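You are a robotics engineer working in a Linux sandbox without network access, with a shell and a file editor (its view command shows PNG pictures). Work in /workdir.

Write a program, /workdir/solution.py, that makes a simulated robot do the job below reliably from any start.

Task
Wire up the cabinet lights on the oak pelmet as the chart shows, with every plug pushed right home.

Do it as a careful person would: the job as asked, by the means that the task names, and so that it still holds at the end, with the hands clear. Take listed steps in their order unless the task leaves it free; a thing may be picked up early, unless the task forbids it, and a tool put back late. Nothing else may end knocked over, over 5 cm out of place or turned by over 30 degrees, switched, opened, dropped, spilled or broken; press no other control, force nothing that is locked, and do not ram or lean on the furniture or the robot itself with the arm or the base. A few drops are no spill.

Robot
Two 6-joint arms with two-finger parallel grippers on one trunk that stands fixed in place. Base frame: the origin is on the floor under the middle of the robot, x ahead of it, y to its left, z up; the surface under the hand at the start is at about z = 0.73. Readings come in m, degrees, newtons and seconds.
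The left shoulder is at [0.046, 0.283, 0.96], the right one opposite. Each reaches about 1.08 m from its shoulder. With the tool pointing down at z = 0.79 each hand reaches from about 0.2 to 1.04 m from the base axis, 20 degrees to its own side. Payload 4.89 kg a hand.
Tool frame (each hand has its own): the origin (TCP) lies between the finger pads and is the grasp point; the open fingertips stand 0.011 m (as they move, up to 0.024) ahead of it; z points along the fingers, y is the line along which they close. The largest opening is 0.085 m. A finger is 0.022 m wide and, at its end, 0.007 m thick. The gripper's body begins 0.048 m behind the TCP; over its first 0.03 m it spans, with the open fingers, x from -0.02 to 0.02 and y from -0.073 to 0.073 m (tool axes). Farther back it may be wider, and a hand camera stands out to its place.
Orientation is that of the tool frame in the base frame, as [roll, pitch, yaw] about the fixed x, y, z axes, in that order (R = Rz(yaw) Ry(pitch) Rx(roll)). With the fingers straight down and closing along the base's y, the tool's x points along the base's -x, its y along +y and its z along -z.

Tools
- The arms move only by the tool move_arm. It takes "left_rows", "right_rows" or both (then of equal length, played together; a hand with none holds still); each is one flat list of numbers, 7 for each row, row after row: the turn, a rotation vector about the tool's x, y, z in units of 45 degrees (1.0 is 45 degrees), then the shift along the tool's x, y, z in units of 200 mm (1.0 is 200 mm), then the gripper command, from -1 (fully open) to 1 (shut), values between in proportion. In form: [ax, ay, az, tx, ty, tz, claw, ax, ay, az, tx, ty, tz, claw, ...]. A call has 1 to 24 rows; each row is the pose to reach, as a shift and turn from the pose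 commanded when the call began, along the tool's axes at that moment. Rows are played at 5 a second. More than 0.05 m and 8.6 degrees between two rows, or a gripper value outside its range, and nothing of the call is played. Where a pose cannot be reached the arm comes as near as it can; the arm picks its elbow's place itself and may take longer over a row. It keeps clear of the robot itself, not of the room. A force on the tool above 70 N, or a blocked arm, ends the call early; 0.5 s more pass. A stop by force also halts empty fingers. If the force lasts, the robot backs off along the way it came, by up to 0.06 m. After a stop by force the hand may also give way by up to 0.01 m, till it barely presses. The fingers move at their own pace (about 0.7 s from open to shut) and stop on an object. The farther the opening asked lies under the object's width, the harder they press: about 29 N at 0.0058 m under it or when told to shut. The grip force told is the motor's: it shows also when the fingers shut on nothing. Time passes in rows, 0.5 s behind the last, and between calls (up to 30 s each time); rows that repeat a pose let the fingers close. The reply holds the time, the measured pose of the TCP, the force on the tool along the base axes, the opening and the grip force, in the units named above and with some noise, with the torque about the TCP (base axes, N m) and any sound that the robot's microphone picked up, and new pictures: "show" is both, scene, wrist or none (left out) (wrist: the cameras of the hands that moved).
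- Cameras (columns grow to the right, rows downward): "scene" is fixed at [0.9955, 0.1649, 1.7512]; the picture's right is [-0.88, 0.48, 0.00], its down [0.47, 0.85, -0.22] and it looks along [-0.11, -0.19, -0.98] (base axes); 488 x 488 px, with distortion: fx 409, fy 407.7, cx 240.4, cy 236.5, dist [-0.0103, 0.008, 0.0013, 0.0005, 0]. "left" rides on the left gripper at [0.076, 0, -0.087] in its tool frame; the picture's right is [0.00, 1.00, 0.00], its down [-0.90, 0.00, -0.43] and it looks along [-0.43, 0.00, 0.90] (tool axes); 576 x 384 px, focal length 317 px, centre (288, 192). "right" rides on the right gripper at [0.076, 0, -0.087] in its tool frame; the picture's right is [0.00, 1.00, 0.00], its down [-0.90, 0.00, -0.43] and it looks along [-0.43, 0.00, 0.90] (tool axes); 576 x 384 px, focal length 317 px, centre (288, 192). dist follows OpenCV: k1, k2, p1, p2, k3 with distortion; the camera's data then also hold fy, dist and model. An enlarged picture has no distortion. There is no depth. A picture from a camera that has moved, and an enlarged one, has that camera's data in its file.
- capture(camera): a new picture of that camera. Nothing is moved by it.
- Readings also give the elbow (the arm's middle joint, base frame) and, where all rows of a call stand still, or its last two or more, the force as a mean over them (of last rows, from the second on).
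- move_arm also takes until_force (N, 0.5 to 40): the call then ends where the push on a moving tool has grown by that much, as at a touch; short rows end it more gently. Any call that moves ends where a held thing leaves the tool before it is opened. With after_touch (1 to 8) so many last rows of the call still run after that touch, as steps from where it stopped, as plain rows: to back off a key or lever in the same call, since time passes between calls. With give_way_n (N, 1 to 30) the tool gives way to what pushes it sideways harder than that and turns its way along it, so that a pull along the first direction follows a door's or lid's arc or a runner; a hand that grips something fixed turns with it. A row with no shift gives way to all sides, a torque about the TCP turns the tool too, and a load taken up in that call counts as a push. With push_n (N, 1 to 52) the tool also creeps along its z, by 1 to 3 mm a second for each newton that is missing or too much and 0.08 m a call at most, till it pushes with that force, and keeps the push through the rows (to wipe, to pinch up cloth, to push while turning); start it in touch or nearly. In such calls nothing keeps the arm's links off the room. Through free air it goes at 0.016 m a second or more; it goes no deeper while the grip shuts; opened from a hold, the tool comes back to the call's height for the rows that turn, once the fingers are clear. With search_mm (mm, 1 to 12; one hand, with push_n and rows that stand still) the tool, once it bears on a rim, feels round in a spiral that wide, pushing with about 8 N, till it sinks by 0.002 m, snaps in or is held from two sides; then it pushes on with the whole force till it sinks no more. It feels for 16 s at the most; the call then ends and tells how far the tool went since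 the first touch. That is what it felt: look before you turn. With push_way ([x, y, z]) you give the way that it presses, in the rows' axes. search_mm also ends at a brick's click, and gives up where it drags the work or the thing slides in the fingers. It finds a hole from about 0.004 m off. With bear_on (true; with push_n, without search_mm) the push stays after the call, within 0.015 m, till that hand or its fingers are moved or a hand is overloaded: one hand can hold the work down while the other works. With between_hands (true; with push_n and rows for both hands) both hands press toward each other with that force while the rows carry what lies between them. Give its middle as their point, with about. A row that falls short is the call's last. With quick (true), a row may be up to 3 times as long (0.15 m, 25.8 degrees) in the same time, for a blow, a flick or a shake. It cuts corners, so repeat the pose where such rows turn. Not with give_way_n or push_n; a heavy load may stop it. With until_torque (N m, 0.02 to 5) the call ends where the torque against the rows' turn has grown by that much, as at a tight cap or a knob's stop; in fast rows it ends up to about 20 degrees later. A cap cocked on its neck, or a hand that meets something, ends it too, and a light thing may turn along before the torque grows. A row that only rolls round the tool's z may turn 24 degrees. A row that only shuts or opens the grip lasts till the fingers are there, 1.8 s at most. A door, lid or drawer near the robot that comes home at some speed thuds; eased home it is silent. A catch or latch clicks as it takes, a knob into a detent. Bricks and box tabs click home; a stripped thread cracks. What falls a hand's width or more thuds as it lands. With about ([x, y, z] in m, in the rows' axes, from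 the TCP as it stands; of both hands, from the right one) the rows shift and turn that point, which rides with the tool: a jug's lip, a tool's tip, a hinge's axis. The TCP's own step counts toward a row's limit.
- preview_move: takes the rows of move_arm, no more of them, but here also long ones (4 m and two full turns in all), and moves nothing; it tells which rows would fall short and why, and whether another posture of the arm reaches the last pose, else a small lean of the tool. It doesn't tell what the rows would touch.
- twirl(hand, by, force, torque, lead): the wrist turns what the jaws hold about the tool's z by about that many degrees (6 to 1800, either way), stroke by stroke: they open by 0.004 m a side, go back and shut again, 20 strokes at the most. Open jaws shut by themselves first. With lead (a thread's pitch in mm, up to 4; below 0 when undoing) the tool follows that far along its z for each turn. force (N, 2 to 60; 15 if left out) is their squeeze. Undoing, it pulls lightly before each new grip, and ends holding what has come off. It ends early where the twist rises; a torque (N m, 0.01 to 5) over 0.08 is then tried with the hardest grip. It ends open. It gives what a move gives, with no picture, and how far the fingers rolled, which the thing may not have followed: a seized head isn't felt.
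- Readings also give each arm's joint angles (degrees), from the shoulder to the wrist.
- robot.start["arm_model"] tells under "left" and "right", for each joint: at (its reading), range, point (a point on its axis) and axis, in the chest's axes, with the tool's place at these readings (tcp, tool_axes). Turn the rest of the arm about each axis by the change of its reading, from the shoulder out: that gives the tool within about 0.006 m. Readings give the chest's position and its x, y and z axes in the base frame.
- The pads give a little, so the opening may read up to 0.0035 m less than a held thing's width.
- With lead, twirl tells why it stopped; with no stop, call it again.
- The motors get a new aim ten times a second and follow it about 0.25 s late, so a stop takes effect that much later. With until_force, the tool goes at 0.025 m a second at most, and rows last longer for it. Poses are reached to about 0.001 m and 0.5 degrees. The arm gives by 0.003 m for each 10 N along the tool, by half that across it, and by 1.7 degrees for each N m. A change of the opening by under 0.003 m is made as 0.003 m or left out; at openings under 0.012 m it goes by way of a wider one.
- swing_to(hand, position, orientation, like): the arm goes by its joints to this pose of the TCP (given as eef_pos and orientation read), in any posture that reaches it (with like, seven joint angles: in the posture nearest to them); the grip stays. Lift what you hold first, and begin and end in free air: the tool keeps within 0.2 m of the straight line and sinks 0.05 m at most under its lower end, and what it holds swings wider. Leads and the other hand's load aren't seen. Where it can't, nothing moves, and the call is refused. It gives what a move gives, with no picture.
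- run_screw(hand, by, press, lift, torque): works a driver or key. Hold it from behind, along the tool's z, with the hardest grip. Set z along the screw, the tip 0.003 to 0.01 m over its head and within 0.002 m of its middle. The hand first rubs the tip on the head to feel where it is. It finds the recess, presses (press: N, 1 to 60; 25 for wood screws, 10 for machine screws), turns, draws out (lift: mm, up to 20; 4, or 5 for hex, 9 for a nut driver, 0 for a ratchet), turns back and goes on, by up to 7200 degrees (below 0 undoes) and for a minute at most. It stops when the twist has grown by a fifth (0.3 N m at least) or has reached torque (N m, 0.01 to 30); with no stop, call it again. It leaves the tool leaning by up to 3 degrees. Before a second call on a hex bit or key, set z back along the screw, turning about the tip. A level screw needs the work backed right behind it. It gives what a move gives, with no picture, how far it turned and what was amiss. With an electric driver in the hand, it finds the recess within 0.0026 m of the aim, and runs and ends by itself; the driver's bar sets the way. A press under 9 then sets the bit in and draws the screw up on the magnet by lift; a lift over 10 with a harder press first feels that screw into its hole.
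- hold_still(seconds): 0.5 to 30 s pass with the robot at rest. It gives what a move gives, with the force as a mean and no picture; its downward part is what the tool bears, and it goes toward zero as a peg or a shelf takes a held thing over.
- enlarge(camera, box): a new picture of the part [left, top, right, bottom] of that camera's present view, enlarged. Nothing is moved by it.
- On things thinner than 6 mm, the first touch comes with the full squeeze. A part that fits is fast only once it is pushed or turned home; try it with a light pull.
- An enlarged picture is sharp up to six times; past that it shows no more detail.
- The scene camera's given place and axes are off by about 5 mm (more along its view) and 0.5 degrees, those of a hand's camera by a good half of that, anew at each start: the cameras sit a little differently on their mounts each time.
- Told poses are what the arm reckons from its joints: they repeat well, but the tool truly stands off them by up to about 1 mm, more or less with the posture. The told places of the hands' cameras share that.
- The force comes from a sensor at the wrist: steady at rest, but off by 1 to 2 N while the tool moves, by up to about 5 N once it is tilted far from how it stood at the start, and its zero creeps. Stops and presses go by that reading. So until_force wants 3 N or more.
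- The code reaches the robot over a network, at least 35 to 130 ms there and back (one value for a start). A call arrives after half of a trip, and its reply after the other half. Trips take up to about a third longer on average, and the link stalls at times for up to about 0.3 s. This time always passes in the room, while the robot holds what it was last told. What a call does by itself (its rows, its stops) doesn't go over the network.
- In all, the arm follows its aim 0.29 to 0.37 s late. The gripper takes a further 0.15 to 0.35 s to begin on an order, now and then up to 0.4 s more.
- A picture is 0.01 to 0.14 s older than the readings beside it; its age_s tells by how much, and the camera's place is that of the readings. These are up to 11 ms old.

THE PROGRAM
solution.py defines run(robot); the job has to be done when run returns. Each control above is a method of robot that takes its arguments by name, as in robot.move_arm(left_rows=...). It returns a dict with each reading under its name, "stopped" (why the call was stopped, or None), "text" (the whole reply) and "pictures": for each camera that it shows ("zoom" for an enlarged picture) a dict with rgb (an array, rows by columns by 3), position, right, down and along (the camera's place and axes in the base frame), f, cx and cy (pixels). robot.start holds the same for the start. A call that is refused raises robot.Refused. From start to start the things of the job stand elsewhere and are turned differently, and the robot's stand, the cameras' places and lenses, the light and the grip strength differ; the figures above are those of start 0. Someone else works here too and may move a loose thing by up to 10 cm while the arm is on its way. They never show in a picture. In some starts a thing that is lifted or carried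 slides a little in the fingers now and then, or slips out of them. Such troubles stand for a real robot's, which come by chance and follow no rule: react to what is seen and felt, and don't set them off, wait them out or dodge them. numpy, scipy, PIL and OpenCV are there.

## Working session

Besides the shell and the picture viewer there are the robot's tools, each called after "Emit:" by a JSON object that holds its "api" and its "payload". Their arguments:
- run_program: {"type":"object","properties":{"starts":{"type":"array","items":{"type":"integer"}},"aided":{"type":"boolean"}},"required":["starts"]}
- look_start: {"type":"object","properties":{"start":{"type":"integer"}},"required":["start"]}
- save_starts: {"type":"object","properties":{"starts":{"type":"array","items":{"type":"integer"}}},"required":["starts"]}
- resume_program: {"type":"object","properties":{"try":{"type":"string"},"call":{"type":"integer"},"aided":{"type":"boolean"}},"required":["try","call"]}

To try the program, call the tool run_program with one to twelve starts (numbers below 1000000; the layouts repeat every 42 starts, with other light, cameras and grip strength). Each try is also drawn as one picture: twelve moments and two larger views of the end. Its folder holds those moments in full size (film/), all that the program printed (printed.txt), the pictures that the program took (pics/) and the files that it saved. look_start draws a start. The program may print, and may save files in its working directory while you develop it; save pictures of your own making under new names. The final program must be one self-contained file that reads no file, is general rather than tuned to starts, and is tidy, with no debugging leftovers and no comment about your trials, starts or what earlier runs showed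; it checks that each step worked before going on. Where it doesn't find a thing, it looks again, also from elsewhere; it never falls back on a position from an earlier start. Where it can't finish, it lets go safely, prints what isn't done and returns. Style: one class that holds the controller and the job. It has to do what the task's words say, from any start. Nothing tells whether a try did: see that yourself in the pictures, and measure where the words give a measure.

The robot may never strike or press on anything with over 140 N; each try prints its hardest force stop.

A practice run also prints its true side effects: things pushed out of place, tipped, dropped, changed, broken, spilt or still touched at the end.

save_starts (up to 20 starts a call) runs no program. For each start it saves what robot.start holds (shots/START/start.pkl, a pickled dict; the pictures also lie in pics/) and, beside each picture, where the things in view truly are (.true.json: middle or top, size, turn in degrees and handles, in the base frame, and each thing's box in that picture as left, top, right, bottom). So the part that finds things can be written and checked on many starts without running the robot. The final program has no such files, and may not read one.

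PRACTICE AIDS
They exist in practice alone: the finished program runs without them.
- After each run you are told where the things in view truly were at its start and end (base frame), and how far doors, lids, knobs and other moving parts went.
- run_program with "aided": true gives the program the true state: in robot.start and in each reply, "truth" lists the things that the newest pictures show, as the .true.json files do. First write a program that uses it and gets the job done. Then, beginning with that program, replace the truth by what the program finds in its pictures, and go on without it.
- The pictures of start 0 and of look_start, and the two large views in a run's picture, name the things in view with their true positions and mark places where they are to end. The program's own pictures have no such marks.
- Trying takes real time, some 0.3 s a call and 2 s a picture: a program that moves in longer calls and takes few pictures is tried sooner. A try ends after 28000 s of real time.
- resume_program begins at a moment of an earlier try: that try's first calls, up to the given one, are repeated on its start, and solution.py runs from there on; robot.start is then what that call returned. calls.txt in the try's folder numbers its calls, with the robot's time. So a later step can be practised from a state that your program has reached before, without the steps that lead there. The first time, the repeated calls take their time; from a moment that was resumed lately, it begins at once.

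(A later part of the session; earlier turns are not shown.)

```bash
cd /workdir && cat src/30_leads.py
```

```text
    # ---------------------------------------------------------------- seeing the leads

    def survey(self, attempt):
        """Look down on the leads; each further attempt looks from elsewhere."""
        empty = [k for k in range(SOCKETS) if k not in self.seated]
        wanted = [k for k in empty if self.far_end(k) in self.seated] or empty
        along = 0.6 * self.whereabouts(self.sockets["left"][wanted].mean(0))[0] + (0, 0.09, -0.09, 0.2, -0.2)[attempt % 5]
        eyes = [self.spot(along, out, up) for out, up in ((0.14, 0.55), (0.08, 0.51), (0.02, 0.46))]
        poses = [self.vantage(eye, eye + unit(self.spot(along, -0.02) - eye) + unit(self.spot(along, 0.38) - eye))
                 for eye in eyes]
        for pose, hand in itertools.product(poses, sorted(HANDS, key=lambda hand: hand in self.parked)):
            if self.look_from(hand, [pose]):
                return self.top_view(self.mosaic(hand, 3, 2), hand, (along - 0.48, along + 0.48), (0, 0.42))
        raise RuntimeError("no arm reaches a place to look from")

    def top_view(self, view, hand, alongs, outs):
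        """A map of this part of the table, with what is red and what is white on it."""
        outs = max(outs[0], 0.003), max(outs[1], 0.06)
        grid = sheet(self.spot(0, 0, 2 * CORD_RADIUS), self.along, alongs, self.out, outs)
        pixels = project(view, grid)
        rgb = cv2.remap(view.rgb, pixels.astype(np.float32), None, cv2.INTER_LINEAR, borderMode=cv2.BORDER_REFLECT)
        seen = ((pixels > 0) & (pixels < view.rgb.shape[1::-1])).all(2)
        for finger in finger_boxes(view.opening):
            seen &= outside_by(pixels.reshape(-1, 2), project(view, placed(finger, view.tool))).reshape(seen.shape) > 0
        masks = {}
        for colour, tone, faintest in (("red", redness(rgb) + 40, 44), ("white", whiteness(rgb), 50)):
            tone = cv2.GaussianBlur(tone, (0, 0), 0.8)
            ground = cv2.medianBlur(np.clip(tone[::4, ::4], 0, 255).astype(np.uint8), 29)
            rise = tone - cv2.resize(ground, tone.shape[::-1])
            mask = (rise > 0.45 * np.maximum(cv2.dilate(rise, np.ones((11, 11))), faintest)) & seen
            mask &= ~masks.get("red", ~seen)
            _, labels, stats, _ = cv2.connectedComponentsWithStats(mask.astype(np.uint8))
            masks[colour] = mask & (stats[labels, cv2.CC_STAT_AREA] > 60)
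        return Record(view=view, hand=hand, grid=grid, seen=seen, masks=masks)

    def on_map(self, scene, points):
        """Column and row at which points show on the map."""
        corner = scene.grid[0, 0]
        return (seen_at(scene.view, points, corner[2]) - corner) @ np.transpose([self.along, self.out]) / PIXEL

    def off_map(self, scene, pixels):
        return scene.grid[0, 0] + PIXEL * np.asarray(pixels) @ [self.along, self.out]

    def paint(self, image, scene, points, value, corner=(0, 0)):
        pixels = self.on_map(scene, points) - corner
        cv2.fillConvexPoly(image, np.round(16 * pixels[hull(pixels)]).astype(np.int32), value, shift=4)

    def cover(self, scene, colour, pose, margin):
        """The part of the map that a plug covers, widened by so many pixels."""
        image = np.zeros(scene.seen.shape, np.uint8)
        for points in plug_parts(colour).values():
            self.paint(image, scene, placed(points, pose), 1)
        return cv2.dilate(image, np.ones((2 * margin + 1,) * 2)) > 0

    def home(self, hand, socket):
        """The pose of a plug that is right home in this socket."""
        return self.sockets[hand][socket] + BODY[0] * self.out, turn(heading(-self.out) * UP)

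    def free_plugs(self, scene, colour):
        """The plugs of this colour that are in no socket, the clearest first."""
        mask = scene.masks[colour].copy()
        for socket, seated in self.seated.items():
            mask &= ~self.cover(scene, seated, self.home(scene.hand, socket), 3)
        thickness = cv2.distanceTransform(np.pad(mask, 1).astype(np.uint8), cv2.DIST_L2, 5)[1:-1, 1:-1] * PIXEL
        thickness[cv2.dilate(thickness, np.ones((61, 61))) > 0.015] = 0
        plugs = []
        for _ in range(20):
            i, j = np.unravel_index(thickness.argmax(), thickness.shape)
            if thickness[i, j] < 0.0048:
                break
            plug = self.match_plug(scene, mask, colour, np.array([j, i]))
            cv2.circle(thickness, (int(j), int(i)), 16, 0, -1)
            if plug.score > 0.55:
                thickness[self.cover(scene, colour, plug.pose, 1)] = 0
                if all(np.linalg.norm(plug.pose[0] - other.pose[0]) > 0.01 for other in plugs):
                    plugs.append(plug)
        loose = sum(2 * (lead[0] == colour) for lead in self.leads) - list(self.seated.values()).count(colour)
        return sorted(plugs, key=lambda plug: -plug.score)[:loose]

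    def match_plug(self, scene, mask, colour, pixel):
        """The plug lying flat whose silhouette fits best near this place on the map."""
        size, play = 72, 22
        padded = np.pad(mask, size + play).astype(np.float32)
        patch = padded[pixel[1]:, pixel[0]:][:2 * (size + play) + 1, :2 * (size + play) + 1]
        position = seen_at(scene.view, self.off_map(scene, pixel), self.table + BODY[2])
        parts, best = plug_parts(colour), Record(score=-np.inf)
        for yaw in np.radians(np.arange(0, 360, 5)):
            pose = position, turn(yaw * UP)
            template = np.zeros((2 * size + 1,) * 2, np.float32)
            for name, weight in (("cord", 2), ("boot", 2), ("body", 1)):
                self.paint(template, scene, placed(parts[name], pose), weight, pixel - size)
            total = template.sum()
            template[(cv2.dilate(template, np.ones((9, 9))) > 0) & (template == 0)] = -1.2
            _, score, _, where = cv2.minMaxLoc(cv2.matchTemplate(patch, template / total, cv2.TM_CCORR))
            if score > best.score:
                shifted = seen_at(scene.view, self.off_map(scene, pixel + where - play), position[2])
                best = Record(score=score, pose=(shifted, pose[1]), colour=colour, socket=None)
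        return best

    def trace_leads(self, scene, colour):
        """The plugs of the unfinished leads of this colour, each with its cord and its mate."""
        plugs = self.free_plugs(scene, colour)
        plugs += [Record(pose=self.home(scene.hand, socket), colour=colour, socket=socket)
                  for socket, seated in self.seated.items() if seated == colour and self.far_end(socket) not in self.seated]
        mask = scene.masks[colour]
        inside = cv2.distanceTransform(mask.astype(np.uint8), cv2.DIST_L2, 5) * PIXEL
        toll = np.where(mask, 1.5 * np.clip(1 - inside / (0.9 * CORD_RADIUS), 0, 1), 5.0)
        others = scene.masks["white" if colour == "red" else "red"].astype(np.uint8)
        toll[~mask & ~scene.seen] = 1.5
        toll[~mask & (cv2.dilate(others, np.ones((5, 5))) > 0)] = 1.0
        for plug in plugs:
            toll[self.cover(scene, colour, plug.pose, 0)] = 0.6
        toll = np.pad(toll[1:-1, 1:-1], 1, constant_values=1.5)
        self.pair_up(plugs, colour, [self.follow_cord(scene, toll, plug, plugs) for plug in plugs])
        return plugs

    def pair_up(self, plugs, colour, ways):
        """Choose mates by how well a cord joins them and by where the pairs were last."""
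        unfinished = sum(c == colour and not (a in self.seated and b in self.seated) for c, a, b in self.leads)

        def strayed(*members):
            gaps = [np.linalg.norm([plugs[k].pose[0] for k in members] - pair[::way][:len(members)], axis=1)
                    for pair in self.pairs[colour] for way in (1, -1)]
            return 25 * min(((gap / (gap + 0.02)).sum() for gap in gaps), default=len(members))

        def pairings(rest, unseen):
            if not rest:
                yield 0.0, {}
                return
            a = rest[0]
            for b in rest[unseen == 0:]:
                own = (min(ways[a][a].cost + 20, 60) + strayed(a) if b == a else
                       min(2 * min(ways[a][b].cost, ways[b][a].cost), 130) + strayed(a, b))
                for cost, mates in pairings([k for k in rest if k not in (a, b)], unseen - (b == a)):
                    yield cost + own, {a: b, b: a, **mates}

        ranked = sorted(pairings(list(range(len(plugs))), 2 * unfinished - len(plugs)), key=lambda pairing: pairing[0])
        least, mates = ranked[0]
        for a, plug in enumerate(plugs):
            plug.mate = plugs[mates[a]] if mates[a] != a else None
            plug.cord = min(ways[a][mates[a]], ways[a][a], key=lambda way: way.cost).path
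            plug.certainty = min((cost - least for cost, other in ranked if other[a] != mates[a]), default=np.inf)
        if len(plugs) == 2 * unfinished and all(plug.certainty > CERTAIN for plug in plugs):
            self.pairs[colour] = [np.array([plugs[a].pose[0], plugs[b].pose[0]]) for a, b in mates.items() if a < b]

    def note_move(self, plug, position):
        for pair in self.pairs[plug.colour]:
            pair[np.linalg.norm(pair - plug.pose[0], axis=1) < 0.008] = position

    def follow_cord(self, scene, toll, start, plugs):
        """Beam search for smooth ways of a cord's length: the best to each other plug's tail and,
        in the start's own place, the best with an open end."""
        stride = 0.003
        bends = np.radians([0, -3, 3, -7, 7, -12, 12, -18, 18, -26, 26])
        ends = np.array([self.on_map(scene, placed(np.outer([-BODY[0] - BOOT_LENGTH, 0], [1, 0, 0]), plug.pose))
                         for plug in plugs]) @ [1, 1j]
        tails, inward = ends[:, 0], np.angle(ends[:, 1] - ends[:, 0])
        own = [plug is start for plug in plugs].index(True)
        place, angle, cost = tails[[own]], inward[[own]] + np.pi, np.zeros(1)
        side, veer = (grid.ravel() for grid in np.meshgrid(np.arange(-6, 7, 2), np.radians([-15, 0, 15])))
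        place, angle, cost = place + 1j * side * np.exp(1j * angle), angle + veer, (side / 5) ** 2
        history, best = [], [(np.inf, 0, 0)] * len(plugs)
        for count in range(int(1.12 * CORD_LENGTH[start.colour] / stride)):
            parent = np.repeat(np.arange(len(cost)), len(bends))
            angle = (angle[:, None] + bends).ravel()
            place = place[parent] + stride / PIXEL * np.exp(1j * angle)
            cost = (cost[:, None] + (bends / np.radians(14)) ** 2).ravel()
            cost += ndimage.map_coordinates(toll, [place.imag, place.real], order=1, mode="nearest")
            order = np.argsort(cost)
            cell = np.round(place.real / 2) * 1e6 + np.round(place.imag / 2) * 100 + np.round(wrap(angle) * 8)
            keep = order[np.sort(np.unique(cell[order], return_index=True)[1])[:1500]]
            place, angle, cost = place[keep], angle[keep], cost[keep]
            history.append((place, parent[keep]))
            misfit = (((count + 1) * stride - CORD_LENGTH[start.colour]) / 0.007) ** 2
            for k in range(len(plugs) if misfit < 100 else 0):
                arrival = 0 if k == own else abs(place - tails[k]) ** 2 / 16 + (wrap(angle - inward[k]) / 0.3) ** 2
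                total = cost + arrival + misfit
                best[k] = min(best[k], (total.min(), count, total.argmin()))
        ways = []
        for total, count, index in best:
            path = []
            for places, parents in history[count::-1]:
                path.append([places[index].real, places[index].imag])
                index = parents[index]
            ways.append(Record(cost=total, path=self.off_map(scene, path[::-1])))
        return ways
```

```bash
cd /workdir && cat src/40_handling.py
```

```text
    # ---------------------------------------------------------------- planning a grip

    def fixtures(self, hand, point):
        """Points on the pelmet and on the seated plugs, near this point."""
        row, _ = self.whereabouts(self.sockets[hand])
        profile = [(0.004, 0.004), (0.004, 0.014), *((0, up) for up in np.linspace(0.02, UNIT_HEIGHT, 6)), (-0.025, 0.068)]
        clouds = [self.spot(np.arange(row[0] - 0.1, row[-1] + 0.07, 0.005)[:, None], out, up) for out, up in profile]
        shell = box_corners(np.linspace(-BODY[0], BODY[0], 7), *np.outer(BODY[1:], [-1, 1]))
        stub = box_corners(-BODY[0] - np.linspace(0, 0.02, 6), *np.outer([0.003, 0.003], [-1, 1]))
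        clouds += [placed(np.vstack([shell, stub]), self.home(hand, socket)) for socket in self.seated]
        points = np.vstack(clouds)
        return points[np.linalg.norm(points - point, axis=1) < 0.14]

    def clutter(self, scene, plug):
        """Points on top of the other cords and plugs that lie round this plug."""
        mask = (scene.masks["red"] | scene.masks["white"]) & ~self.cover(scene, plug.colour, plug.pose, 3)
        disc = cv2.getStructuringElement(cv2.MORPH_ELLIPSE, (19, 19))
        stout = cv2.morphologyEx(mask.astype(np.uint8), cv2.MORPH_OPEN, disc) > 0
        near = np.linalg.norm(scene.grid[::3, ::3] - plug.pose[0], axis=2) < 0.06
        cords, plugs = (scene.grid[::3, ::3][near & part[::3, ::3]] for part in (mask & ~stout, stout))
        cords = cords[abs((cords - plug.pose[0]) @ plug.pose[1][:, 1]) > BODY[1]]
        return cords, seen_at(scene.view, plugs, self.table + 2 * BODY[2])

    def grips(self, scene, plug, hand):
        """The ways in which this hand can take the plug, each with a cost."""
        fixtures = self.fixtures(hand, plug.pose[0])
        cords, plugs = self.clutter(scene, plug)
        pin = plug.pose[1][:, 0]
        frame = turn(heading(pin) * UP) @ turn([0, -np.arcsin(pin[2]), 0])
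        grips = []
        for yaw, lean, roll in itertools.product((0, np.pi), (0, -10, 10, 20), (0, -6, 6, -12, 12)):
            axes = frame @ turn(np.radians([roll, 0, 0])) @ turn(np.radians([0, -lean, 0])) @ downward(yaw)
            if not all(self.reachable(hand, plug.pose[0] - FINGERTIP * axes[:, 2] + up * UP, axes) for up in (-0.005, 0.07)):
                continue
            for opening, back, floor in itertools.product((0.026, 0.019), (0.006, 0.002, 0.011), (0.0014, 0.0042)):
                position = plug.pose[0] - back * pin - 0.005 * UP - FINGERTIP * axes[:, 2]
                tips = box_corners((-PAD, PAD), np.array([-1, 1]) * (opening / 2 + 0.006), [FINGERTIP])
                raised = max(self.table + floor - placed(tips, (position, axes))[:, 2].min(), 0)
                tool = position + raised * UP, axes
                if raised > 0.0055 or (room := gripper_clearance(fixtures, tool, opening)) < 0.002:
                    continue
                x, y, z = placed(cords, inverse(tool)).T
                under = (abs(x) < PAD + 0.001) & (abs(y) < opening / 2 + 0.009)
                cost = (abs(lean) / 10 + (roll / 6) ** 2 + 700 * raised + 250 * abs(back - 0.006) + (opening < 0.02)
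                        + 1000 * max(0.006 - room, 0) + 0.05 * under.sum() + 0.2 * (z[under] < FINGERTIP).sum()
                        + 3000 * max(0.002 - gripper_clearance(plugs, tool, opening), 0))
                grips.append(Record(cost=cost, hand=hand, tool=tool, opening=opening, firm=raised < 0.0035,
                                    hold=squared(compose(inverse(tool), (plug.pose[0], frame)))))
        return grips

    def errand(self, grip, socket):
        """What it costs to bring a plug that is taken like this to the socket; None if it can't get there."""
        hand = grip.hand
        position, axes = compose(self.home(hand, socket), inverse(grip.hold))
        if not grip.firm or not all(self.reachable(hand, position + out * self.out, axes) for out in (0, 0.05)):
            return None
        swung = abs(self.yaw(hand, position, axes) - self.yaw(hand, *grip.tool))
        if swung > np.radians(190) or gripper_clearance(self.fixtures(hand, position), (position, axes), 0.02) < 0.0015:
            return None
        return 0.4 * swung ** 2

    def best_grip(self, grips, socket):
        """The cheapest of these grips. One that isn't direct only serves to lay the plug somewhere better."""
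        best = Record(total=np.inf)
        for grip in sorted(grips, key=lambda grip: grip.cost):
            if grip.cost < best.total:
                errand = self.errand(grip, socket)
                total = grip.cost + (15 if errand is None else errand)
                best = min(best, Record(**vars(grip), total=total, direct=errand is not None), key=lambda g: g.total)
        return best

    # ---------------------------------------------------------------- taking and laying down

    def triangulate(self, views, colour, flat):
        """The pose of a plug that may rest on a cord or hang, given how it would lie if it were flat."""
        guesses = [(seen_at(views[0], flat[0], flat[0][2] + up), flat[1]) for up in (0, 0.007, 0.015)]
        pose, share = max((fit_plug(views, colour, guess, [4, 4, 6, 8, 15, 8], 0.003) for guess in guesses),
                          key=lambda fit: fit[1])
        if share < 0.4:
            raise RuntimeError("the plug is not where it was seen")
        if pose[0][2] - flat[0][2] < 0.0016 and abs(pose[1][2, 0]) < 0.07:
            pose, _ = fit_plug(views, colour, flat, [3, 3, 0.2, 1, 0.1, 8])
        return pose

    def take(self, plug, grip, socket):
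        """Look closely at the plug from two places, and grip it. Returns the grip that was used."""
        def plan():
            chosen = self.best_grip(self.grips(scene, plug, hand), socket)
            if chosen.total == np.inf:
                raise RuntimeError("there is no room to take the plug")
            self.opening[hand] = chosen.opening
            return chosen

        hand, colour, (position, axes) = grip.hand, plug.colour, plug.pose
        attitude = grip.tool[1]
        hovers = [(position + attitude @ ([ahead, 0, -0.2] - CAMERA_PLACE), attitude) for ahead in (0.035, 0.05, 0.075)]
        inward = unit((self.arms[hand].base - position) * [1, 1, 0])
        hovers = [(place + back * inward, attitude) for back in (0, 0.02, 0.05) for place, _ in hovers]
        if not self.look_from(hand, hovers):
            raise RuntimeError("the plug is out of reach")
        along, out = self.whereabouts(position)
        views = [self.close_up(hand, position, 2)]
        scene = self.top_view(views[0], hand, (along - 0.09, along + 0.09), (out - 0.09, out + 0.09))
        same = [other for other in self.free_plugs(scene, colour)
                if np.linalg.norm(other.pose[0] - position) < 0.012 and other.pose[1][:, 0] @ axes[:, 0] > 0.8]
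        if not same:
            raise RuntimeError("the plug is not where it was seen")
        plug = same[0]
        plug.pose, _ = fit_plug(views, colour, plug.pose, [3, 3, 0.1, 1, 0.1, 8])
        position, axes = plan().tool
        self.move(hand, (position + 0.07 * UP, axes), step=0.025)
        self.shift(hand, -0.045 * UP, step=0.025, rest=2)
        views.append(self.close_up(hand, plug.pose[0], 3))
        plug.pose = self.triangulate(views, colour, plug.pose)
        grip = plan()
        grip.hold = self.grasp(hand, grip.tool, plug.pose)
        return grip

    def lower(self, hand, position, axes):
        """Come down gently on a pose, and stop at a touch."""
        self.move(hand, (position + 0.018 * UP, axes), (position, axes), step=0.003, until_force=4)
        return np.linalg.norm(self.pose(hand)[0] - position) < 0.004

    def grasp(self, hand, tool, pose):
        """Come down and shut on the plug at this pose. Returns its pose in the hand."""
        if not self.lower(hand, *tool):
            raise RuntimeError("something is in the fingers' way")
        self.set_fingers(hand, 0.0)
        if not self.holds_plug(hand):
            raise RuntimeError("the fingers did not shut on the plug alone")
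        return squared(compose(inverse(self.pose(hand)), pose))

    def holds_plug(self, hand):
        return abs(self.state[hand + "_opening"] - 2 * BODY[1]) < 0.002

    def let_go(self, hand, opening=0.021):
        """Open a little, and draw the hand up clear of the work."""
        if self.opening[hand] == 0:
            self.set_fingers(hand, max(opening, self.state[hand + "_opening"] + 0.006))
        rise = self.table + 0.115 - self.pose(hand)[0][2]
        if rise > 0:
            self.shift(hand, rise * UP, step=0.02, rest=0)

    def lift(self, hand):
        """Raise a plug over the seated ones, and far enough from the face to be turned."""
        position, axes = self.pose(hand)
        position = np.r_[position[:2], self.table + SOCKET_HEIGHT + 0.045]
        away = max(0.055 - self.whereabouts(position)[1], 0) * self.out
        self.move(hand, (position, axes), (position + away, axes), step=0.012, rest=0)

    def open_ground(self, scene, points):
        """How far these points are from anything that lies on the table."""
        free = scene.seen & ~scene.masks["red"] & ~scene.masks["white"]
        room = cv2.distanceTransform(free.astype(np.uint8), cv2.DIST_L2, 5) * PIXEL
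        return ndimage.map_coordinates(room, np.moveaxis(self.on_map(scene, points), -1, 0)[::-1], order=1)

    def lay_down(self, scene, hand, hold, socket):
        """Lay the held plug on open ground before its socket. Returns where."""
        self.lift(hand)
        station, _ = self.whereabouts((2 * self.sockets[hand][socket] + self.sockets[hand][self.far_end(socket)]) / 3)
        choices = np.array(list(itertools.product(np.linspace(-0.1, 0.1, 11), np.linspace(0.075, 0.165, 7),
                                                  np.radians([0, -35, 35, -70, 70, -110, 110]))))
        poses = [(self.spot(station + aside, out, BODY[2] + 0.001), turn((heading(-self.out) + skew) * UP))
                 for aside, out, skew in choices]
        room = self.open_ground(scene, np.array([placed(np.outer([-0.015, 0, 0.012], [1, 0, 0]), pose) for pose in poses]))
        costs = 400 * np.maximum(0.025 - room.min(1), 0) + abs(choices - [0, 0.1, 0]) @ [20, 20, 2]
        for k in np.argsort(costs):
            position, axes = compose(poses[k], inverse(hold))
            if (all(self.reachable(hand, position + up * UP, axes) for up in (0, 0.05))
                    and abs(self.yaw(hand, position, axes) - self.yaw(hand, *self.pose(hand))) < np.radians(150)):
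                self.travel(hand, position + 0.048 * UP, axes, step=0.015, rest=0)
                self.lower(hand, position, axes)
                self.let_go(hand)
                return poses[k][0]
        raise RuntimeError("there is no place to lay the plug")

    # ---------------------------------------------------------------- plugging in

    def held(self, hand, colour, hold):
        """Where the plug now lies in the hand; None if it has slid too far to be pushed in."""
        if not self.holds_plug(hand):
            return None
        guess = compose(self.pose(hand), hold)
        pose, share = fit_plug([self.close_up(hand, guess[0], 3)], colour, guess, [1, 0.5, 1, 1, 1, 1], 0.003)
        now = squared(compose(inverse(self.pose(hand)), pose))
        return now if share > 0.4 and np.linalg.norm(now[0] - hold[0]) < 0.003 else None

    def enter(self, hand, colour, hold, socket):
        """Carry the plug to the socket and feel its pin into the hole. Returns its pose in the hand, or None."""
        position, axes = compose(self.home(hand, socket), inverse(hold))
        waiting = position + 0.045 * self.out + 0.025 * UP, axes
        self.lift(hand)
        self.travel(hand, *waiting, step=0.015, rest=2)
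        for width in (4, 8):
            if (hold := self.held(hand, colour, hold)) is None:
                break
            position, axes = compose(self.home(hand, socket), inverse(hold))
            before = position + (PIN_LENGTH[colour] + 0.003) * self.out
            self.move(hand, (before + 0.004 * self.out + 0.022 * UP, axes), (before, axes), step=0.01)
            self.snapped = False
            tip = placed(np.array([BODY[0] + PIN_LENGTH[colour], 0, 0]), hold)
            self.play(hand, [self.pose(hand)] * 3, push_n=16, search_mm=width, push_way=hold[1][:, 0].tolist(),
                      about=tip.tolist())
            short, aside, above = compose(inverse(self.home(hand, socket)), compose(self.pose(hand), hold))[0]
            if self.snapped or -short < PIN_LENGTH[colour] - 0.003 and np.hypot(aside, above) < 0.006:
                return hold
            self.move(hand, (self.pose(hand)[0] + 0.015 * self.out, axes), waiting, step=0.006, rest=2)
        return None

    def push_home(self, hand, hold, socket):
        """Push straight in, harder if the plug hasn't snapped. Returns whether it has."""
        position, _ = compose(self.home(hand, socket), inverse(hold))
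        for force in (24, 38):
            stroke = (self.pose(hand)[0] - position) @ self.out + ARM_GIVE * force
            self.shift(hand, -stroke * self.out, step=0.001, until_force=force)
            self.shift(hand, ARM_GIVE * (self.force(hand) @ self.out) * 0.8 * self.out)
            if self.snapped:
                break
        return self.snapped

    def inspect(self, hand, colour, socket, sides=(0,)):
        """Look down on a socket. Returns the pose of the plug in it, or None if there is none."""
        position, axes = self.home(hand, socket)
        toward = np.sign((self.arms[hand].base - position) @ self.along) * self.along
        views = []
        for aside in sides:
            eye = position + 0.18 * UP + 0.01 * self.out + aside * toward
            upright = downward(np.pi)
            if not self.look_from(hand, [(eye - upright @ CAMERA_PLACE, upright)]):
                raise RuntimeError("the socket is out of reach")
            views.append(self.close_up(hand, position, 3))
        pose, share = max((fit_plug(views, colour, (position + out * self.out, axes), [3, 2, 2, 5, 8, 5])
                           for out in (0, 0.004, 0.008)), key=lambda fit: fit[1])
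        return pose if share > 0.3 else None

    def is_home(self, hand, pose, socket):
        return (pose[0] - self.home(hand, socket)[0]) @ self.out < 0.0016

    def press_again(self, hand, colour, socket):
        """Take a fresh grip on a plug that is in its socket, set it straight and push it home."""
        self.seated.pop(socket, None)
        for attempt in range(4):
            pose = self.inspect(hand, colour, socket, sides=(0.06, 0))
            if pose is None:
                raise RuntimeError("the plug did not stay in its socket")
            if attempt and self.is_home(hand, pose, socket):
                self.seated[socket] = colour
                return
            pin = pose[1][:, 0]
            axes = turn(swing(-self.out, pin)) @ downward(heading(self.out if self.out[0] < 0 else -self.out))
            position = pose[0] - 0.008 * pin - (FINGERTIP - 0.008) * axes[:, 2]
            self.opening[hand] = 0.024
            self.move(hand, (position + 0.06 * UP, axes))
            hold = self.grasp(hand, (position, axes), pose)
            position, axes = compose(self.home(hand, socket), inverse(hold))
            gap = (pose[0] - self.home(hand, socket)[0]) @ self.out
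            self.snapped = False
            self.move(hand, (position + gap * self.out, axes), step=0.001, until_force=10)
            self.push_home(hand, hold, socket)
            self.let_go(hand)
        raise RuntimeError("the plug does not go home")
```

```bash
cd /workdir && cat src/50_job.py; cat dev_head.py e7.py; cat s.sh b.sh ed.py sv.py
```

```text
    # ---------------------------------------------------------------- the job

    def far_end(self, socket):
        """The socket that the chart joins to this one."""
        return next(a + b - socket for _, a, b in self.leads if socket in (a, b))

    def choices(self, scene, colour):
        """Which plug may go to which socket next, each with a cost."""
        plugs = self.trace_leads(scene, colour)
        begun = [plug for plug in plugs if plug.socket is not None]
        for plug in begun:
            if plug.mate and plug.mate.socket is None and plug.certainty > CERTAIN:
                yield -25, plug.mate, self.far_end(plug.socket)
        vacant = [k for c, *ends in self.leads if c == colour and not self.seated.keys() & ends for k in ends]
        for plug, socket in itertools.product(plugs, vacant):
            loose = plug.socket is None and plug.mate and plug.mate.socket is None and plug.certainty > CERTAIN
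            if begun and not loose:
                continue
            mouth = self.sockets[scene.hand][socket]
            cost = 50 * self.whereabouts(plug.pose[0])[1] + 5 * np.linalg.norm(plug.pose[0] - mouth) + 10 * (not loose)
            if loose:
                mate_on_left = (plug.mate.pose[0] - plug.pose[0]) @ plug.pose[1][:, 1] > 0
                cost += 3 * (mate_on_left != (self.far_end(socket) < socket))
                cost += 150 * max(0.07 - np.linalg.norm(plug.mate.pose[0] - mouth - 0.04 * self.out), 0)
            yield cost, plug, socket

    def advance(self, attempt):
        """Plug in the plug that is best to take next, or lay it where it can be taken properly."""
        scene = self.survey(attempt)
        plans, grips = [], {}
        for colour in sorted({colour for colour, *ends in self.leads if not self.seated.keys() >= set(ends)}):
            for cost, plug, socket in self.choices(scene, colour):
                if id(plug) not in grips:
                    grips[id(plug)] = [self.grips(scene, plug, hand) for hand in HANDS]
                cost += 12 * sum(np.linalg.norm(place - plug.pose[0]) < 0.015 for place in self.handled)
                for hand, options in zip(HANDS, grips[id(plug)]):
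                    grip = self.best_grip(options, socket)
                    plans.append((cost + grip.total + (hand in self.parked), plug, socket, grip))
        cost, plug, socket, grip = min(plans, key=lambda plan: plan[0], default=[np.inf] * 4)
        if cost == np.inf:
            raise RuntimeError("no plug that is needed can be taken")
        self.handled.append(plug.pose[0])
        grip = self.take(plug, grip, socket)
        hand = grip.hand
        hold = grip.direct and self.enter(hand, plug.colour, grip.hold, socket)
        if not hold:
            self.note_move(plug, self.lay_down(scene, hand, grip.hold, socket))
            return
        self.note_move(plug, self.home(hand, socket)[0])
        snapped = self.push_home(hand, hold, socket)
        self.let_go(hand)
        if snapped:
            self.seated[socket] = plug.colour
        else:
            self.press_again(hand, plug.colour, socket)

    def check_all(self):
        """Look at every plug once more, and push home any that has come loose."""
        for socket, colour in sorted(self.seated.items()):
            hand = self.hands_for(self.sockets["left"][socket])[0]
            pose = self.inspect(hand, colour, socket)
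            if pose is None or not self.is_home(hand, pose, socket):
                self.press_again(hand, colour, socket)

    def wire_up(self):
        setbacks = 0
        for _ in range(6 * SOCKETS):
            before = len(self.seated)
            try:
                if before == SOCKETS:
                    self.check_all()
                    return
                self.advance(setbacks)
            except RuntimeError as trouble:
                print(f"Trying again: {trouble}.")
                self.free_hands()
            setbacks = 0 if len(self.seated) > before else setbacks + 1
            if setbacks > 12:
                break
        raise RuntimeError("too many tries failed")

    def free_hands(self):
        for hand in set(HANDS) - self.parked:
            self.let_go(hand)

    def run(self):
        try:
            self.find_pelmet()
            self.leads = self.read_chart()
            self.find_sockets()
            self.wire_up()
            print("All leads are plugged in as the chart shows.")
        except RuntimeError as trouble:
            empty = [k + 1 for k in range(SOCKETS) if k not in self.seated]
            print(f"Not done, as {trouble}: sockets {empty}, counted from the driver, have no plug home.")
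        try:
            self.free_hands()
            for hand in HANDS:
                self.park(hand)
        except RuntimeError as trouble:
            print(f"The hands could not be drawn clear: {trouble}.")


def run(robot):
    Wiring(robot).run()

import pickle, time, builtins, traceback
LOG = open('out.txt', 'w')
np.set_printoptions(suppress=True, linewidth=200, precision=4, legacy='1.25')
def dbg(*a): builtins.print(*a, file=LOG, flush=True)
def pstr(p): return f"{(p[0]*1e3).round(1)} {Rotation.from_matrix(p[1]).as_euler('xyz',degrees=True).round(1)}"
KEEP=[]
_fit=fit_plug
def fit_plug(views,colour,guess,*a,**k):
    r=_fit(views,colour,guess,*a,**k); KEEP.append(('fit',list(views),colour,guess,a,k,r))
    dbg('  fit',len(KEEP)-1,len(views),pstr(r[0]),round(r[1],2),'| tool',pstr(compose(inverse(views[-1].tool),r[0])))
    return r
class Spy:
    def __init__(s,r): s.r=r; s.start=r.start; s.Refused=r.Refused; s.n=0
    def __getattr__(s,name):
        def f(**k):
            s.n+=1
            o=getattr(s.r,name)(**k)
            if name=='move_arm':
                h='left' if 'left_rows' in k else 'right'
                opt={a:b for a,b in k.items() if 'rows' not in a and a not in('push_way','about')}
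                extra={a:b for a,b in o.items() if not a.startswith(('left','right','chest')) and a not in('time','text','pictures','stopped','truth')}
                if o['stopped'] or extra or VERB[0]: dbg('   #',s.n,o['time'],h,opt,(o['stopped'] or '')[:75],o[h+'_eef_pos'],o[h+'_orientation'],o[h+'_force'],o[h+'_opening'],extra)
            return o
        return f
VERB=[0]
def dump(w): pickle.dump((KEEP,{k:v for k,v in vars(w).items() if k not in('robot','state')}),open('log.pkl','wb'))
def print(*a): dbg('PRINT',*a)
class Dev(Wiring):
    def survey(s,a):
        sc=super().survey(a); KEEP.append(('survey',sc.view,sc.hand,{c:[p.copy() for p in v] for c,v in s.pairs.items()},dict(s.seated)))
        dbg('survey',sum(k[0]=='survey' for k in KEEP)-1,sc.hand,'call',s.robot.n,'t',s.state['time'],sorted(s.seated)); return sc
    def trace_leads(s,sc,c):
        P=super().trace_leads(sc,c)
        dbg('  seen',c,' '.join('%s(%d,%d,%d)>%s:%.0f'%('' if p.socket is None else 'S',*np.multiply(s.whereabouts(p.pose[0]),1e3),np.degrees(wrap(heading(p.pose[1][:,0])-heading(-s.out))),p.mate and [q is p.mate for q in P].index(True),p.certainty) for p in P)); return P
    def take(s,p,g,k):
        dbg('TAKE',p.colour,np.multiply(s.whereabouts(p.pose[0]),1e3).round(),'->',k,g.hand,round(g.total,1),g.direct)
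        g=super().take(p,g,k); dbg(' took',round(g.total,1),g.direct,pstr(g.hold),s.state[g.hand+'_opening']); return g
    def held(s,h,c,hold):
        r=super().held(h,c,hold); dbg(' held' if r else 'SLID',r and pstr(r)); return r
    def push_home(s,h,hold,k):
        rel=lambda: pstr(compose(inverse(s.home(h,k)),compose(s.pose(h),hold)))
        a=rel(); b=s.snapped; r=super().push_home(h,hold,k); dbg(' push' if r else 'NOSNAP',a,b,rel(),r); return r
    def inspect(s,h,c,k,**kw):
        r=super().inspect(h,c,k,**kw); dbg(' inspect',k,r and pstr(compose(inverse(s.home(h,k)),r))); return r
    def lay_down(s,*a):
        r=super().lay_down(*a); dbg('LAID',np.multiply(s.whereabouts(r),1e3).round()); return r
def run(robot):
    w=Dev(Spy(robot))
    try: w.run()
    except Exception: dbg('CRASH',traceback.format_exc())
    dbg('END',w.state['time'],w.origin,w.along); dump(w)
#!/bin/bash
# brief summary of a batch
for d in runs/$1_*; do echo "== $d takes $(grep -c ^TAKE $d/out.txt) snaps $(grep -c '^ push' $d/out.txt)"; grep -E "^(PRINT|CRASH|SLID|NOSNAP|LAID|TOW|END|[A-Za-z]*Error)" $d/out.txt | cut -c1-150 | uniq -c; grep -o "'heard': '[^']*'" $d/out.txt | sort | uniq -c | tr '\n' ' '; echo; done
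#!/bin/bash
grep -vE "^  fit|^   #|^ held" runs/$1/out.txt | cut -c1-${2:-200}
import re,glob
def sub(old,new,cnt=1):
    hits=[f for f in glob.glob('/workdir/src/*.py') if old in open(f).read()]
    assert len(hits)==1,(hits,old)
    s=open(hits[0]).read(); assert cnt==0 or s.count(old)==cnt,(s.count(old),old)
    open(hits[0],'w').write(s.replace(old,new))
def func(new,name=None):
    name=name or re.search(r'def (\w+)\(',new).group(1)
    for f in glob.glob('/workdir/src/*.py'):
        s=open(f).read(); m=re.search(r'^( *)def %s\(.*\n(?:\1 +.*\n|\n(?=\n*\1 ))*'%name,s,re.M)
        if m:
            new=new.strip('\n')
            open(f,'w').write(s[:m.start()]+(new+'\n' if new else '')+s[m.end()+(0 if new else 1):]); return
    raise KeyError(name)
from off import *
K,d=pickle.load(open(f'runs/{sys.argv[1]}/log.pkl','rb')); w=mk(d)
S=[k for k in K if k[0]=='survey']; ims=[]; print(len(S))
for i in sys.argv[2:]:
    _,v,h,c,seated=S[int(i)]; w.seated=seated
    a=(v.position-w.origin)@w.along
    t=time.time(); sc=w.top_view(v,h,(a-.45,a+.45),(0,.42)); t1=time.time(); sc.plugs=w.free_plugs(sc,c); t2=time.time(); P=w.trace_leads(sc,c); print(i,c,'t',round(t1-t,1),round(t2-t1,1),round(time.time()-t2,1))
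    for p in P: print(' plug',pstr(p.pose),p.socket,p.mate and [q is p.mate for q in P].index(True),round(p.strain),round(p.certainty,0),round(getattr(p,'score',0),2))
    ims+=draw_scene(w,sc,P,.44)
mont(ims,2,'v/a.png')
```

```bash
cd /workdir && cat off.py mont.py; ls runs/012_start4 runs/012_start4/film; ./b.sh 012_start4 220 | tail -40
```

```text
import glob,pickle,time,sys
exec(''.join(open(f).read() for f in sorted(glob.glob('/workdir/src/*.py'))))
from mont import mont
np.set_printoptions(suppress=True, linewidth=200, precision=4, legacy='1.25')
def mk(d):
    w=Wiring.__new__(Wiring); w.__dict__.update(d); return w
def draw_fit(v,c,pose):
    im=v.rgb.copy()
    f=plug_edges(v,c,pose,.0007,("body","boot","pin"))
    if f:
      for q,e,w in zip(project(v,placed(f[0],pose)),f[2],f[3]):
        cv2.circle(im,tuple(np.round(q).astype(int)),1,(0,255,0),-1)
        if w>.4: cv2.circle(im,tuple(np.round(e).astype(int)),0,(0,0,255),-1)
    return im
def pstr(p): return f"{(p[0]*1e3).round(1)} {Rotation.from_matrix(p[1]).as_euler('xyz',degrees=True).round(1)}"
def draw_scene(w,scene,plugs,f=.5):
    im=sample(scene.view.rgb,project(scene.view,scene.grid))
    m=im//2; m[scene.masks['white']]=255; m[scene.masks['red']]=(255,0,0); m[~scene.seen]=(0,0,60)
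    cols=[(0,255,0),(0,160,255),(255,255,0),(255,0,255),(0,255,255),(255,128,0)]
    for k,p in enumerate(plugs):
        a,b=w.on_map(scene,placed(np.array([[-.013,0,0],[.03,0,0]]),p.pose)).astype(int)
        cv2.arrowedLine(m,tuple(a),tuple(b),cols[k%6],3)
        if getattr(p,'cord',None) is not None:
            for q in w.on_map(scene,p.cord)[k%3::3]: cv2.circle(m,tuple(q.astype(int)),3,cols[k%6],-1)
    return [cv2.resize(x,None,fx=f,fy=f,interpolation=cv2.INTER_AREA) for x in (im,m)]
import pickle,numpy as np,cv2,sys
def load(s): return pickle.load(open(f'/workdir/shots/{s}/start.pkl','rb'))
def mont(ims,n,fn):
    h=max(i.shape[0] for i in ims); w=max(i.shape[1] for i in ims)
    r=(len(ims)+n-1)//n
    M=np.zeros((r*h,n*w,3),np.uint8)
    for k,i in enumerate(ims):
        if i.ndim==2: i=np.dstack([i]*3)
        M[k//n*h:k//n*h+i.shape[0],k%n*w:k%n*w+i.shape[1]]=i
    cv2.imwrite(fn,M[...,::-1])
if __name__=='__main__':
    s=load(0)
    for k,v in s.items():
        if k!='pictures': print(k,v)
    print({k:(v if k!='rgb' else v.shape) for k,v in s['pictures']['scene'].items()})
    mont([load(i)['pictures']['scene']['rgb'] for i in range(12)],4,'v/a.png')
    mont([load(i)['pictures'][c]['rgb'] for i in range(6) for c in ('right','left')][:12],4,'v/b.png')
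runs/012_start4:
calls.txt
film
film.png
log.pkl
out.txt
pics
printed.txt
solution.py

runs/012_start4/film:
00_0s.png
01_39s.png
02_62s.png
03_119s.png
04_160s.png
05_244s.png
06_311s.png
07_436s.png
08_544s.png
09_750s.png
10_882s.png
11_981s.png
survey 20 right call 569 t 848.5 [0, 1, 2, 3, 4, 5, 6, 7, 8]
  seen white (308,16,0)>1:inf S(16,13,0)>0:inf
TAKE white [308.  16.] -> 9 left 2.5 True
PRINT Trying again: the plug is not where it was seen.
survey 21 left call 580 t 860.7 [0, 1, 2, 3, 4, 5, 6, 7, 8]
  seen white (294,16,0)>1:inf S(17,12,0)>0:inf
TAKE white [294.  16.] -> 9 left 2.0 True
PRINT Trying again: the plug is not where it was seen.
survey 22 left call 590 t 868.6 [0, 1, 2, 3, 4, 5, 6, 7, 8]
  seen white (289,16,0)>1:inf S(17,12,0)>0:inf
TAKE white [289.  16.] -> 9 left 1.5 True
 took 0.9 True [ 6.  -0.  19.3] [180.   -0.2   0. ] 0.0124
PRINT Trying again: stopped in row 6 (left hand): the held thing left the tool; the commanded pose is now the measured one.
survey 23 left call 608 t 890.6 [0, 1, 2, 3, 4, 5, 6, 7, 8]
  seen white (298,16,0)>1:inf S(17,12,0)>0:inf
TAKE white [299.  16.] -> 9 left 2.3 True
PRINT Trying again: the plug is not where it was seen.
survey 24 left call 618 t 899.5 [0, 1, 2, 3, 4, 5, 6, 7, 8]
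  seen white (282,16,-5)>1:inf S(17,12,0)>0:inf
TAKE white [283.  17.] -> 9 left 3.2 True
PRINT Trying again: the plug is not where it was seen.
survey 25 right call 634 t 919.6 [0, 1, 2, 3, 4, 5, 6, 7, 8]
  seen white (308,16,-5)>1:inf S(16,13,0)>0:inf
TAKE white [308.  17.] -> 9 left 4.3 True
PRINT Trying again: the plug is not where it was seen.
survey 26 left call 646 t 933.3 [0, 1, 2, 3, 4, 5, 6, 7, 8]
  seen white (294,16,-5)>1:inf S(17,12,0)>0:inf
TAKE white [295.  17.] -> 9 left 4.2 True
PRINT Trying again: the plug is not where it was seen.
survey 27 left call 660 t 947.8 [0, 1, 2, 3, 4, 5, 6, 7, 8]
  seen white (288,20,-5)>1:inf S(17,12,0)>0:inf
TAKE white [289.  20.] -> 9 left 1.5 True
 took 1.0 True [ 6.3 -0.  19.2] [180.    0.1   0. ] 0.0124
PRINT Trying again: stopped in row 6 (left hand): the held thing left the tool; the commanded pose is now the measured one.
survey 28 left call 678 t 970.6 [0, 1, 2, 3, 4, 5, 6, 7, 8]
  seen white (298,16,0)>1:inf S(17,12,0)>0:inf
TAKE white [299.  16.] -> 9 left 2.5 True
PRINT Trying again: the plug is not where it was seen.
PRINT Not done, as too many tries failed: sockets [10], counted from the driver, have no plug home.
END 980.5 [ 0.6653 -0.0773  0.7306] [-0.0015  1.     -0.    ]
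```

```bash
cd /workdir && grep -nE "^survey|^TAKE|^ took|^ push|NOSNAP|inspect|PRINT|   #" runs/012_start4/out.txt | cut -c1-260 | awk 'NR>=1' | sed -n '30,110p'
```

```text
75:survey 5 right call 220 t 302.6 [2, 3, 4, 7, 8]
78:TAKE white [ 57. 124.] -> 6 right 1.3 True
83: took 0.9 True [ 6.1  0.  19.1] [180.    0.2   0. ] 0.0124
86:   # 232 332.8 right {'push_n': 16, 'search_mm': 4} stopped in row 3 (right hand): it sank and bears again, or is held from two [0.6846, -0.0164, 0.7816] [179.7, 0.8, 179.9] [1.3, 0.4, 0.2] 0.0124 {'the right tool went since the first touch': [-0.006, -0.00
87: push [-0.4  0.   1.4] [-0.3  0.6 -0.2] True [-0.4  0.1  1.6] [-0.4  1.1 -0.3] True
88:survey 6 right call 244 t 342.4 [2, 3, 4, 6, 7, 8]
91:TAKE white [124. 179.] -> 9 left 2.1 True
97: took 1.9 True [ 5.9  0.  19.8] [180.   -0.3   0. ] 0.0124
100:   # 257 375.3 left {'push_n': 16, 'search_mm': 4} stopped in row 3 (left hand): it sank and bears again, or is held from two  [0.6864, 0.2109, 0.7807] [-180.0, 1.0, 179.8] [2.5, -0.9, 0.2] 0.0124 {'the left tool went since the first touch': [-0.0065, -0.0
101:   # 258 377.9 left {'until_force': 24} stopped in row 10 (left hand): the force on the tool changed by as much as  [0.6861, 0.211, 0.7811] [-179.8, 1.8, -180.0] [4.8, -2.5, -1.1] 0.0124 {'stopped in row 10 (left hand)': "the force on the tool changed by a
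102:NOSNAP [-3.5  0.1  0.8] [ 0.   1.  -0.3] False [-0.8  0.2  1.1] [-0.1  1.6 -0.2] False
106: inspect 9 [-3.6  0.3 -0. ] [ 2.7  0.8 -0.2]
107:   # 272 404.3 left {'until_force': 24} stopped in row 11 (left hand): the force on the tool changed by as much as  [0.6887, 0.2111, 0.7758] [180.0, 1.2, -179.8] [3.0, 1.5, 0.4] 0.0124 {'stopped in row 11 (left hand)': "the force on the tool changed by as 
108:   # 274 409.6 left {'until_force': 38}  [0.6853, 0.2111, 0.7763] [-179.9, 2.2, -179.8] [35.7, -2.1, -1.4] 0.0124 {'heard': 'snap'}
109: push [-3.7 -0.2 -0.3] [-0.1  0.2  0. ] False [-0.5  0.2  0.3] [0.  0.9 0. ] True
113: inspect 9 [-3.6  0.2  1.1] [ 2.5  1.3 -0.2]
114:   # 286 431.1 left {'until_force': 24} stopped in row 12 (left hand): the force on the tool changed by as much as  [0.69, 0.2113, 0.7781] [-179.9, 1.1, -179.6] [4.8, -0.5, 1.1] 0.0124 {'stopped in row 12 (left hand)': "the force on the tool changed by as 
115:NOSNAP [-3.8 -0.3  0.4] [-0.1 -0.2  0.2] False [-0.3 -0.1  1.2] [-0.1  0.8  0.3] False
119: inspect 9 [-4.8  0.1  1.1] [ 2.4  1.3 -0. ]
120:   # 300 458.5 left {'until_force': 24} stopped in row 13 (left hand): the force on the tool changed by as much as  [0.6885, 0.211, 0.7772] [-179.8, 1.7, -179.9] [2.6, -0.8, 1.0] 0.0124 {'stopped in row 13 (left hand)': "the force on the tool changed by as
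121:NOSNAP [-4.7  0.4  0.6] [0.2 0.  0. ] False [0.1 0.2 1.5] [0.2 2.2 0. ] False
125: inspect 9 [-3.9  0.6  0.4] [ 1.2  0.2 -0.9]
126:   # 314 485.3 left {'until_force': 24} stopped in row 13 (left hand): the force on the tool changed by as much as  [0.6887, 0.2112, 0.7773] [-179.8, 1.4, -179.5] [1.5, -0.8, 0.2] 0.0124 {'stopped in row 13 (left hand)': "the force on the tool changed by a
127:NOSNAP [-4.1  0.1  0.4] [ 0.3 -0.1  0.2] False [ 0.1 -0.   1. ] [0.3 2.2 0.4] False
128:PRINT Trying again: the plug does not go home.
129:survey 7 left call 327 t 498.1 [2, 3, 4, 6, 7, 8]
132:TAKE white [301.  16.] -> 9 left 1.5 True
133:PRINT Trying again: the plug is not where it was seen.
134:survey 8 right call 339 t 512.5 [2, 3, 4, 6, 7, 8]
137:TAKE white [111. 217.] -> 5 left 8.0 True
143: took 6.3 True [ 6.2 -0.  22.2] [180.   -0.2   0. ] 0.0129
146:   # 352 544.3 left {'push_n': 16, 'search_mm': 4} stopped in row 3 (left hand): it sank and bears again, or is held from two  [0.684, -0.06, 0.7827] [-179.9, 0.5, 179.9] [2.2, -0.8, -0.2] 0.0124 {'the left tool went since the first touch': [-0.0065, -0.00
147: push [-0.6  0.   0.7] [ 0.1  0.6 -0.2] True [-0.6 -0.   0.9] [ 0.2  1.2 -0.1] True
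148:survey 9 left call 364 t 554.1 [2, 3, 4, 5, 6, 7, 8]
151:TAKE white [295.  17.] -> 9 left 1.5 True
156: took 1.3 True [10.8  0.  18.9] [180.    0.1   0. ] 0.0124
157:   # 372 572.0 left {} stopped in row 5 (left hand): the held thing left the tool; the commanded p [0.7056, 0.2102, 0.8057] [179.9, 3.5, 179.9] [0.0, -0.2, -0.2] 0.0 {'stopped in row 5 (left hand)': 'the held thing left the tool; the commanded pose is now 
158:PRINT Trying again: stopped in row 5 (left hand): the held thing left the tool; the commanded pose is now the measured one.
159:survey 10 left call 382 t 577.2 [2, 3, 4, 5, 6, 7, 8]
162:TAKE white [289.  16.] -> 9 left 1.5 True
167: took 1.1 True [ 5.3 -0.  19.2] [180.   -0.3   0. ] 0.0124
168:   # 390 595.1 left {} stopped in row 5 (left hand): the held thing left the tool; the commanded p [0.7062, 0.2109, 0.8055] [179.8, -0.4, 179.9] [0.1, -0.5, -0.2] 0.0 {'stopped in row 5 (left hand)': 'the held thing left the tool; the commanded pose is now
169:PRINT Trying again: stopped in row 5 (left hand): the held thing left the tool; the commanded pose is now the measured one.
170:survey 11 left call 400 t 600.9 [2, 3, 4, 5, 6, 7, 8]
173:TAKE white [302.  17.] -> 9 left 3.9 True
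174:PRINT Trying again: the plug is not where it was seen.
175:survey 12 left call 411 t 611.8 [2, 3, 4, 5, 6, 7, 8]
178:TAKE white [283.  17.] -> 9 left 1.5 True
183: took 1.2 True [ 6.2 -0.  19.2] [180.   -0.1   0. ] 0.0124
184:   # 419 630.0 left {} stopped in row 6 (left hand): the held thing left the tool; the commanded p [0.7085, 0.2106, 0.806] [-180.0, -1.3, 179.7] [-0.3, -0.6, 0.3] 0.0 {'stopped in row 6 (left hand)': 'the held thing left the tool; the commanded pose is now
185:PRINT Trying again: stopped in row 6 (left hand): the held thing left the tool; the commanded pose is now the measured one.
186:survey 13 right call 431 t 640.1 [2, 3, 4, 5, 6, 7, 8]
189:TAKE white [307.  17.] -> 9 left 3.9 True
190:PRINT Trying again: the plug is not where it was seen.
191:survey 14 left call 443 t 654.9 [2, 3, 4, 5, 6, 7, 8]
194:TAKE red [-86. 271.] -> 0 right 20.0 False
200: took 3.3 True [ 5.3  0.  21. ] [180.    0.3   0. ] 0.0124
203:   # 456 686.9 right {'push_n': 16, 'search_mm': 4} stopped in row 3 (right hand): it sank and bears again, or is held from two [0.6842, -0.3103, 0.7816] [179.7, 1.4, -179.8] [2.3, -0.4, -0.2] 0.0124 {'the right tool went since the first touch': [-0.0082, 
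204: push [-0.6 -0.3 -0.5] [-0.3  1.   0.1] True [-0.6 -0.3 -0.2] [-0.3  1.6  0.1] True
205:survey 15 right call 468 t 696.9 [0, 2, 3, 4, 5, 6, 7, 8]
208:TAKE red [-103.  268.] -> 1 right 4.7 True
214: took 4.5 True [ 6.2  0.  22.6] [180.   -9.8   0. ] 0.0124
217:   # 480 737.5 right {'push_n': 16, 'search_mm': 4} stopped in row 3 (right hand): it sank and bears again, or is held from two [0.6927, -0.2482, 0.7831] [179.9, -7.9, 179.9] [1.8, 0.0, 0.4] 0.0124 {'the right tool went since the first touch': [-0.0038, 0.
218:   # 481 740.4 right {'until_force': 24} stopped in row 12 (right hand): the force on the tool changed by as much as [0.6911, -0.2485, 0.784] [179.8, -6.1, 179.8] [1.9, 0.3, 0.0] 0.0124 {'stopped in row 12 (right hand)': "the force on the tool changed by a
219:NOSNAP [-4.7 -0.4  0.4] [-0.1  1.7 -0.2] False [-2.4 -0.1  2.3] [-0.3  4.3 -0.4] False
223: inspect 1 [-4.   0.   2.4] [-0.9  5.8 -0.5]
224:   # 495 766.7 right {'until_force': 24}  [0.6869, -0.2485, 0.778] [179.7, 1.1, -179.8] [26.7, 1.8, 0.3] 0.0124 {'heard': 'snap'}
225: push [-4.4 -0.4  0.4] [-0.2  0.2  0.3] False [-0.3 -0.1  0.3] [-0.1  0.2  0.2] True
229: inspect 1 [-0.  -0.2  0.4] [-2.3  0.3 -0.2]
230:survey 16 left call 511 t 781.7 [0, 1, 2, 3, 4, 5, 6, 7, 8]
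232:TAKE white [295.  16.] -> 9 left 1.8 True
233:PRINT Trying again: the plug is not where it was seen.
234:survey 17 left call 521 t 790.0 [0, 1, 2, 3, 4, 5, 6, 7, 8]
236:TAKE white [289.  17.] -> 9 left 1.8 True
241: took 1.4 True [ 6.5 -0.  19.6] [180.   -0.2   0. ] 0.0124
242:   # 529 806.4 left {} stopped in row 5 (left hand): the held thing left the tool; the commanded p [0.7143, 0.2103, 0.805] [-179.9, -2.3, 179.8] [0.0, 0.3, 0.3] 0.0 {'stopped in row 5 (left hand)': 'the held thing left the tool; the commanded pose is now t
243:PRINT Trying again: stopped in row 5 (left hand): the held thing left the tool; the commanded pose is now the measured one.
244:survey 18 left call 539 t 812.0 [0, 1, 2, 3, 4, 5, 6, 7, 8]
246:TAKE white [300.  16.] -> 9 left 1.8 True
247:PRINT Trying again: the plug is not where it was seen.
248:survey 19 left call 549 t 820.6 [0, 1, 2, 3, 4, 5, 6, 7, 8]
```

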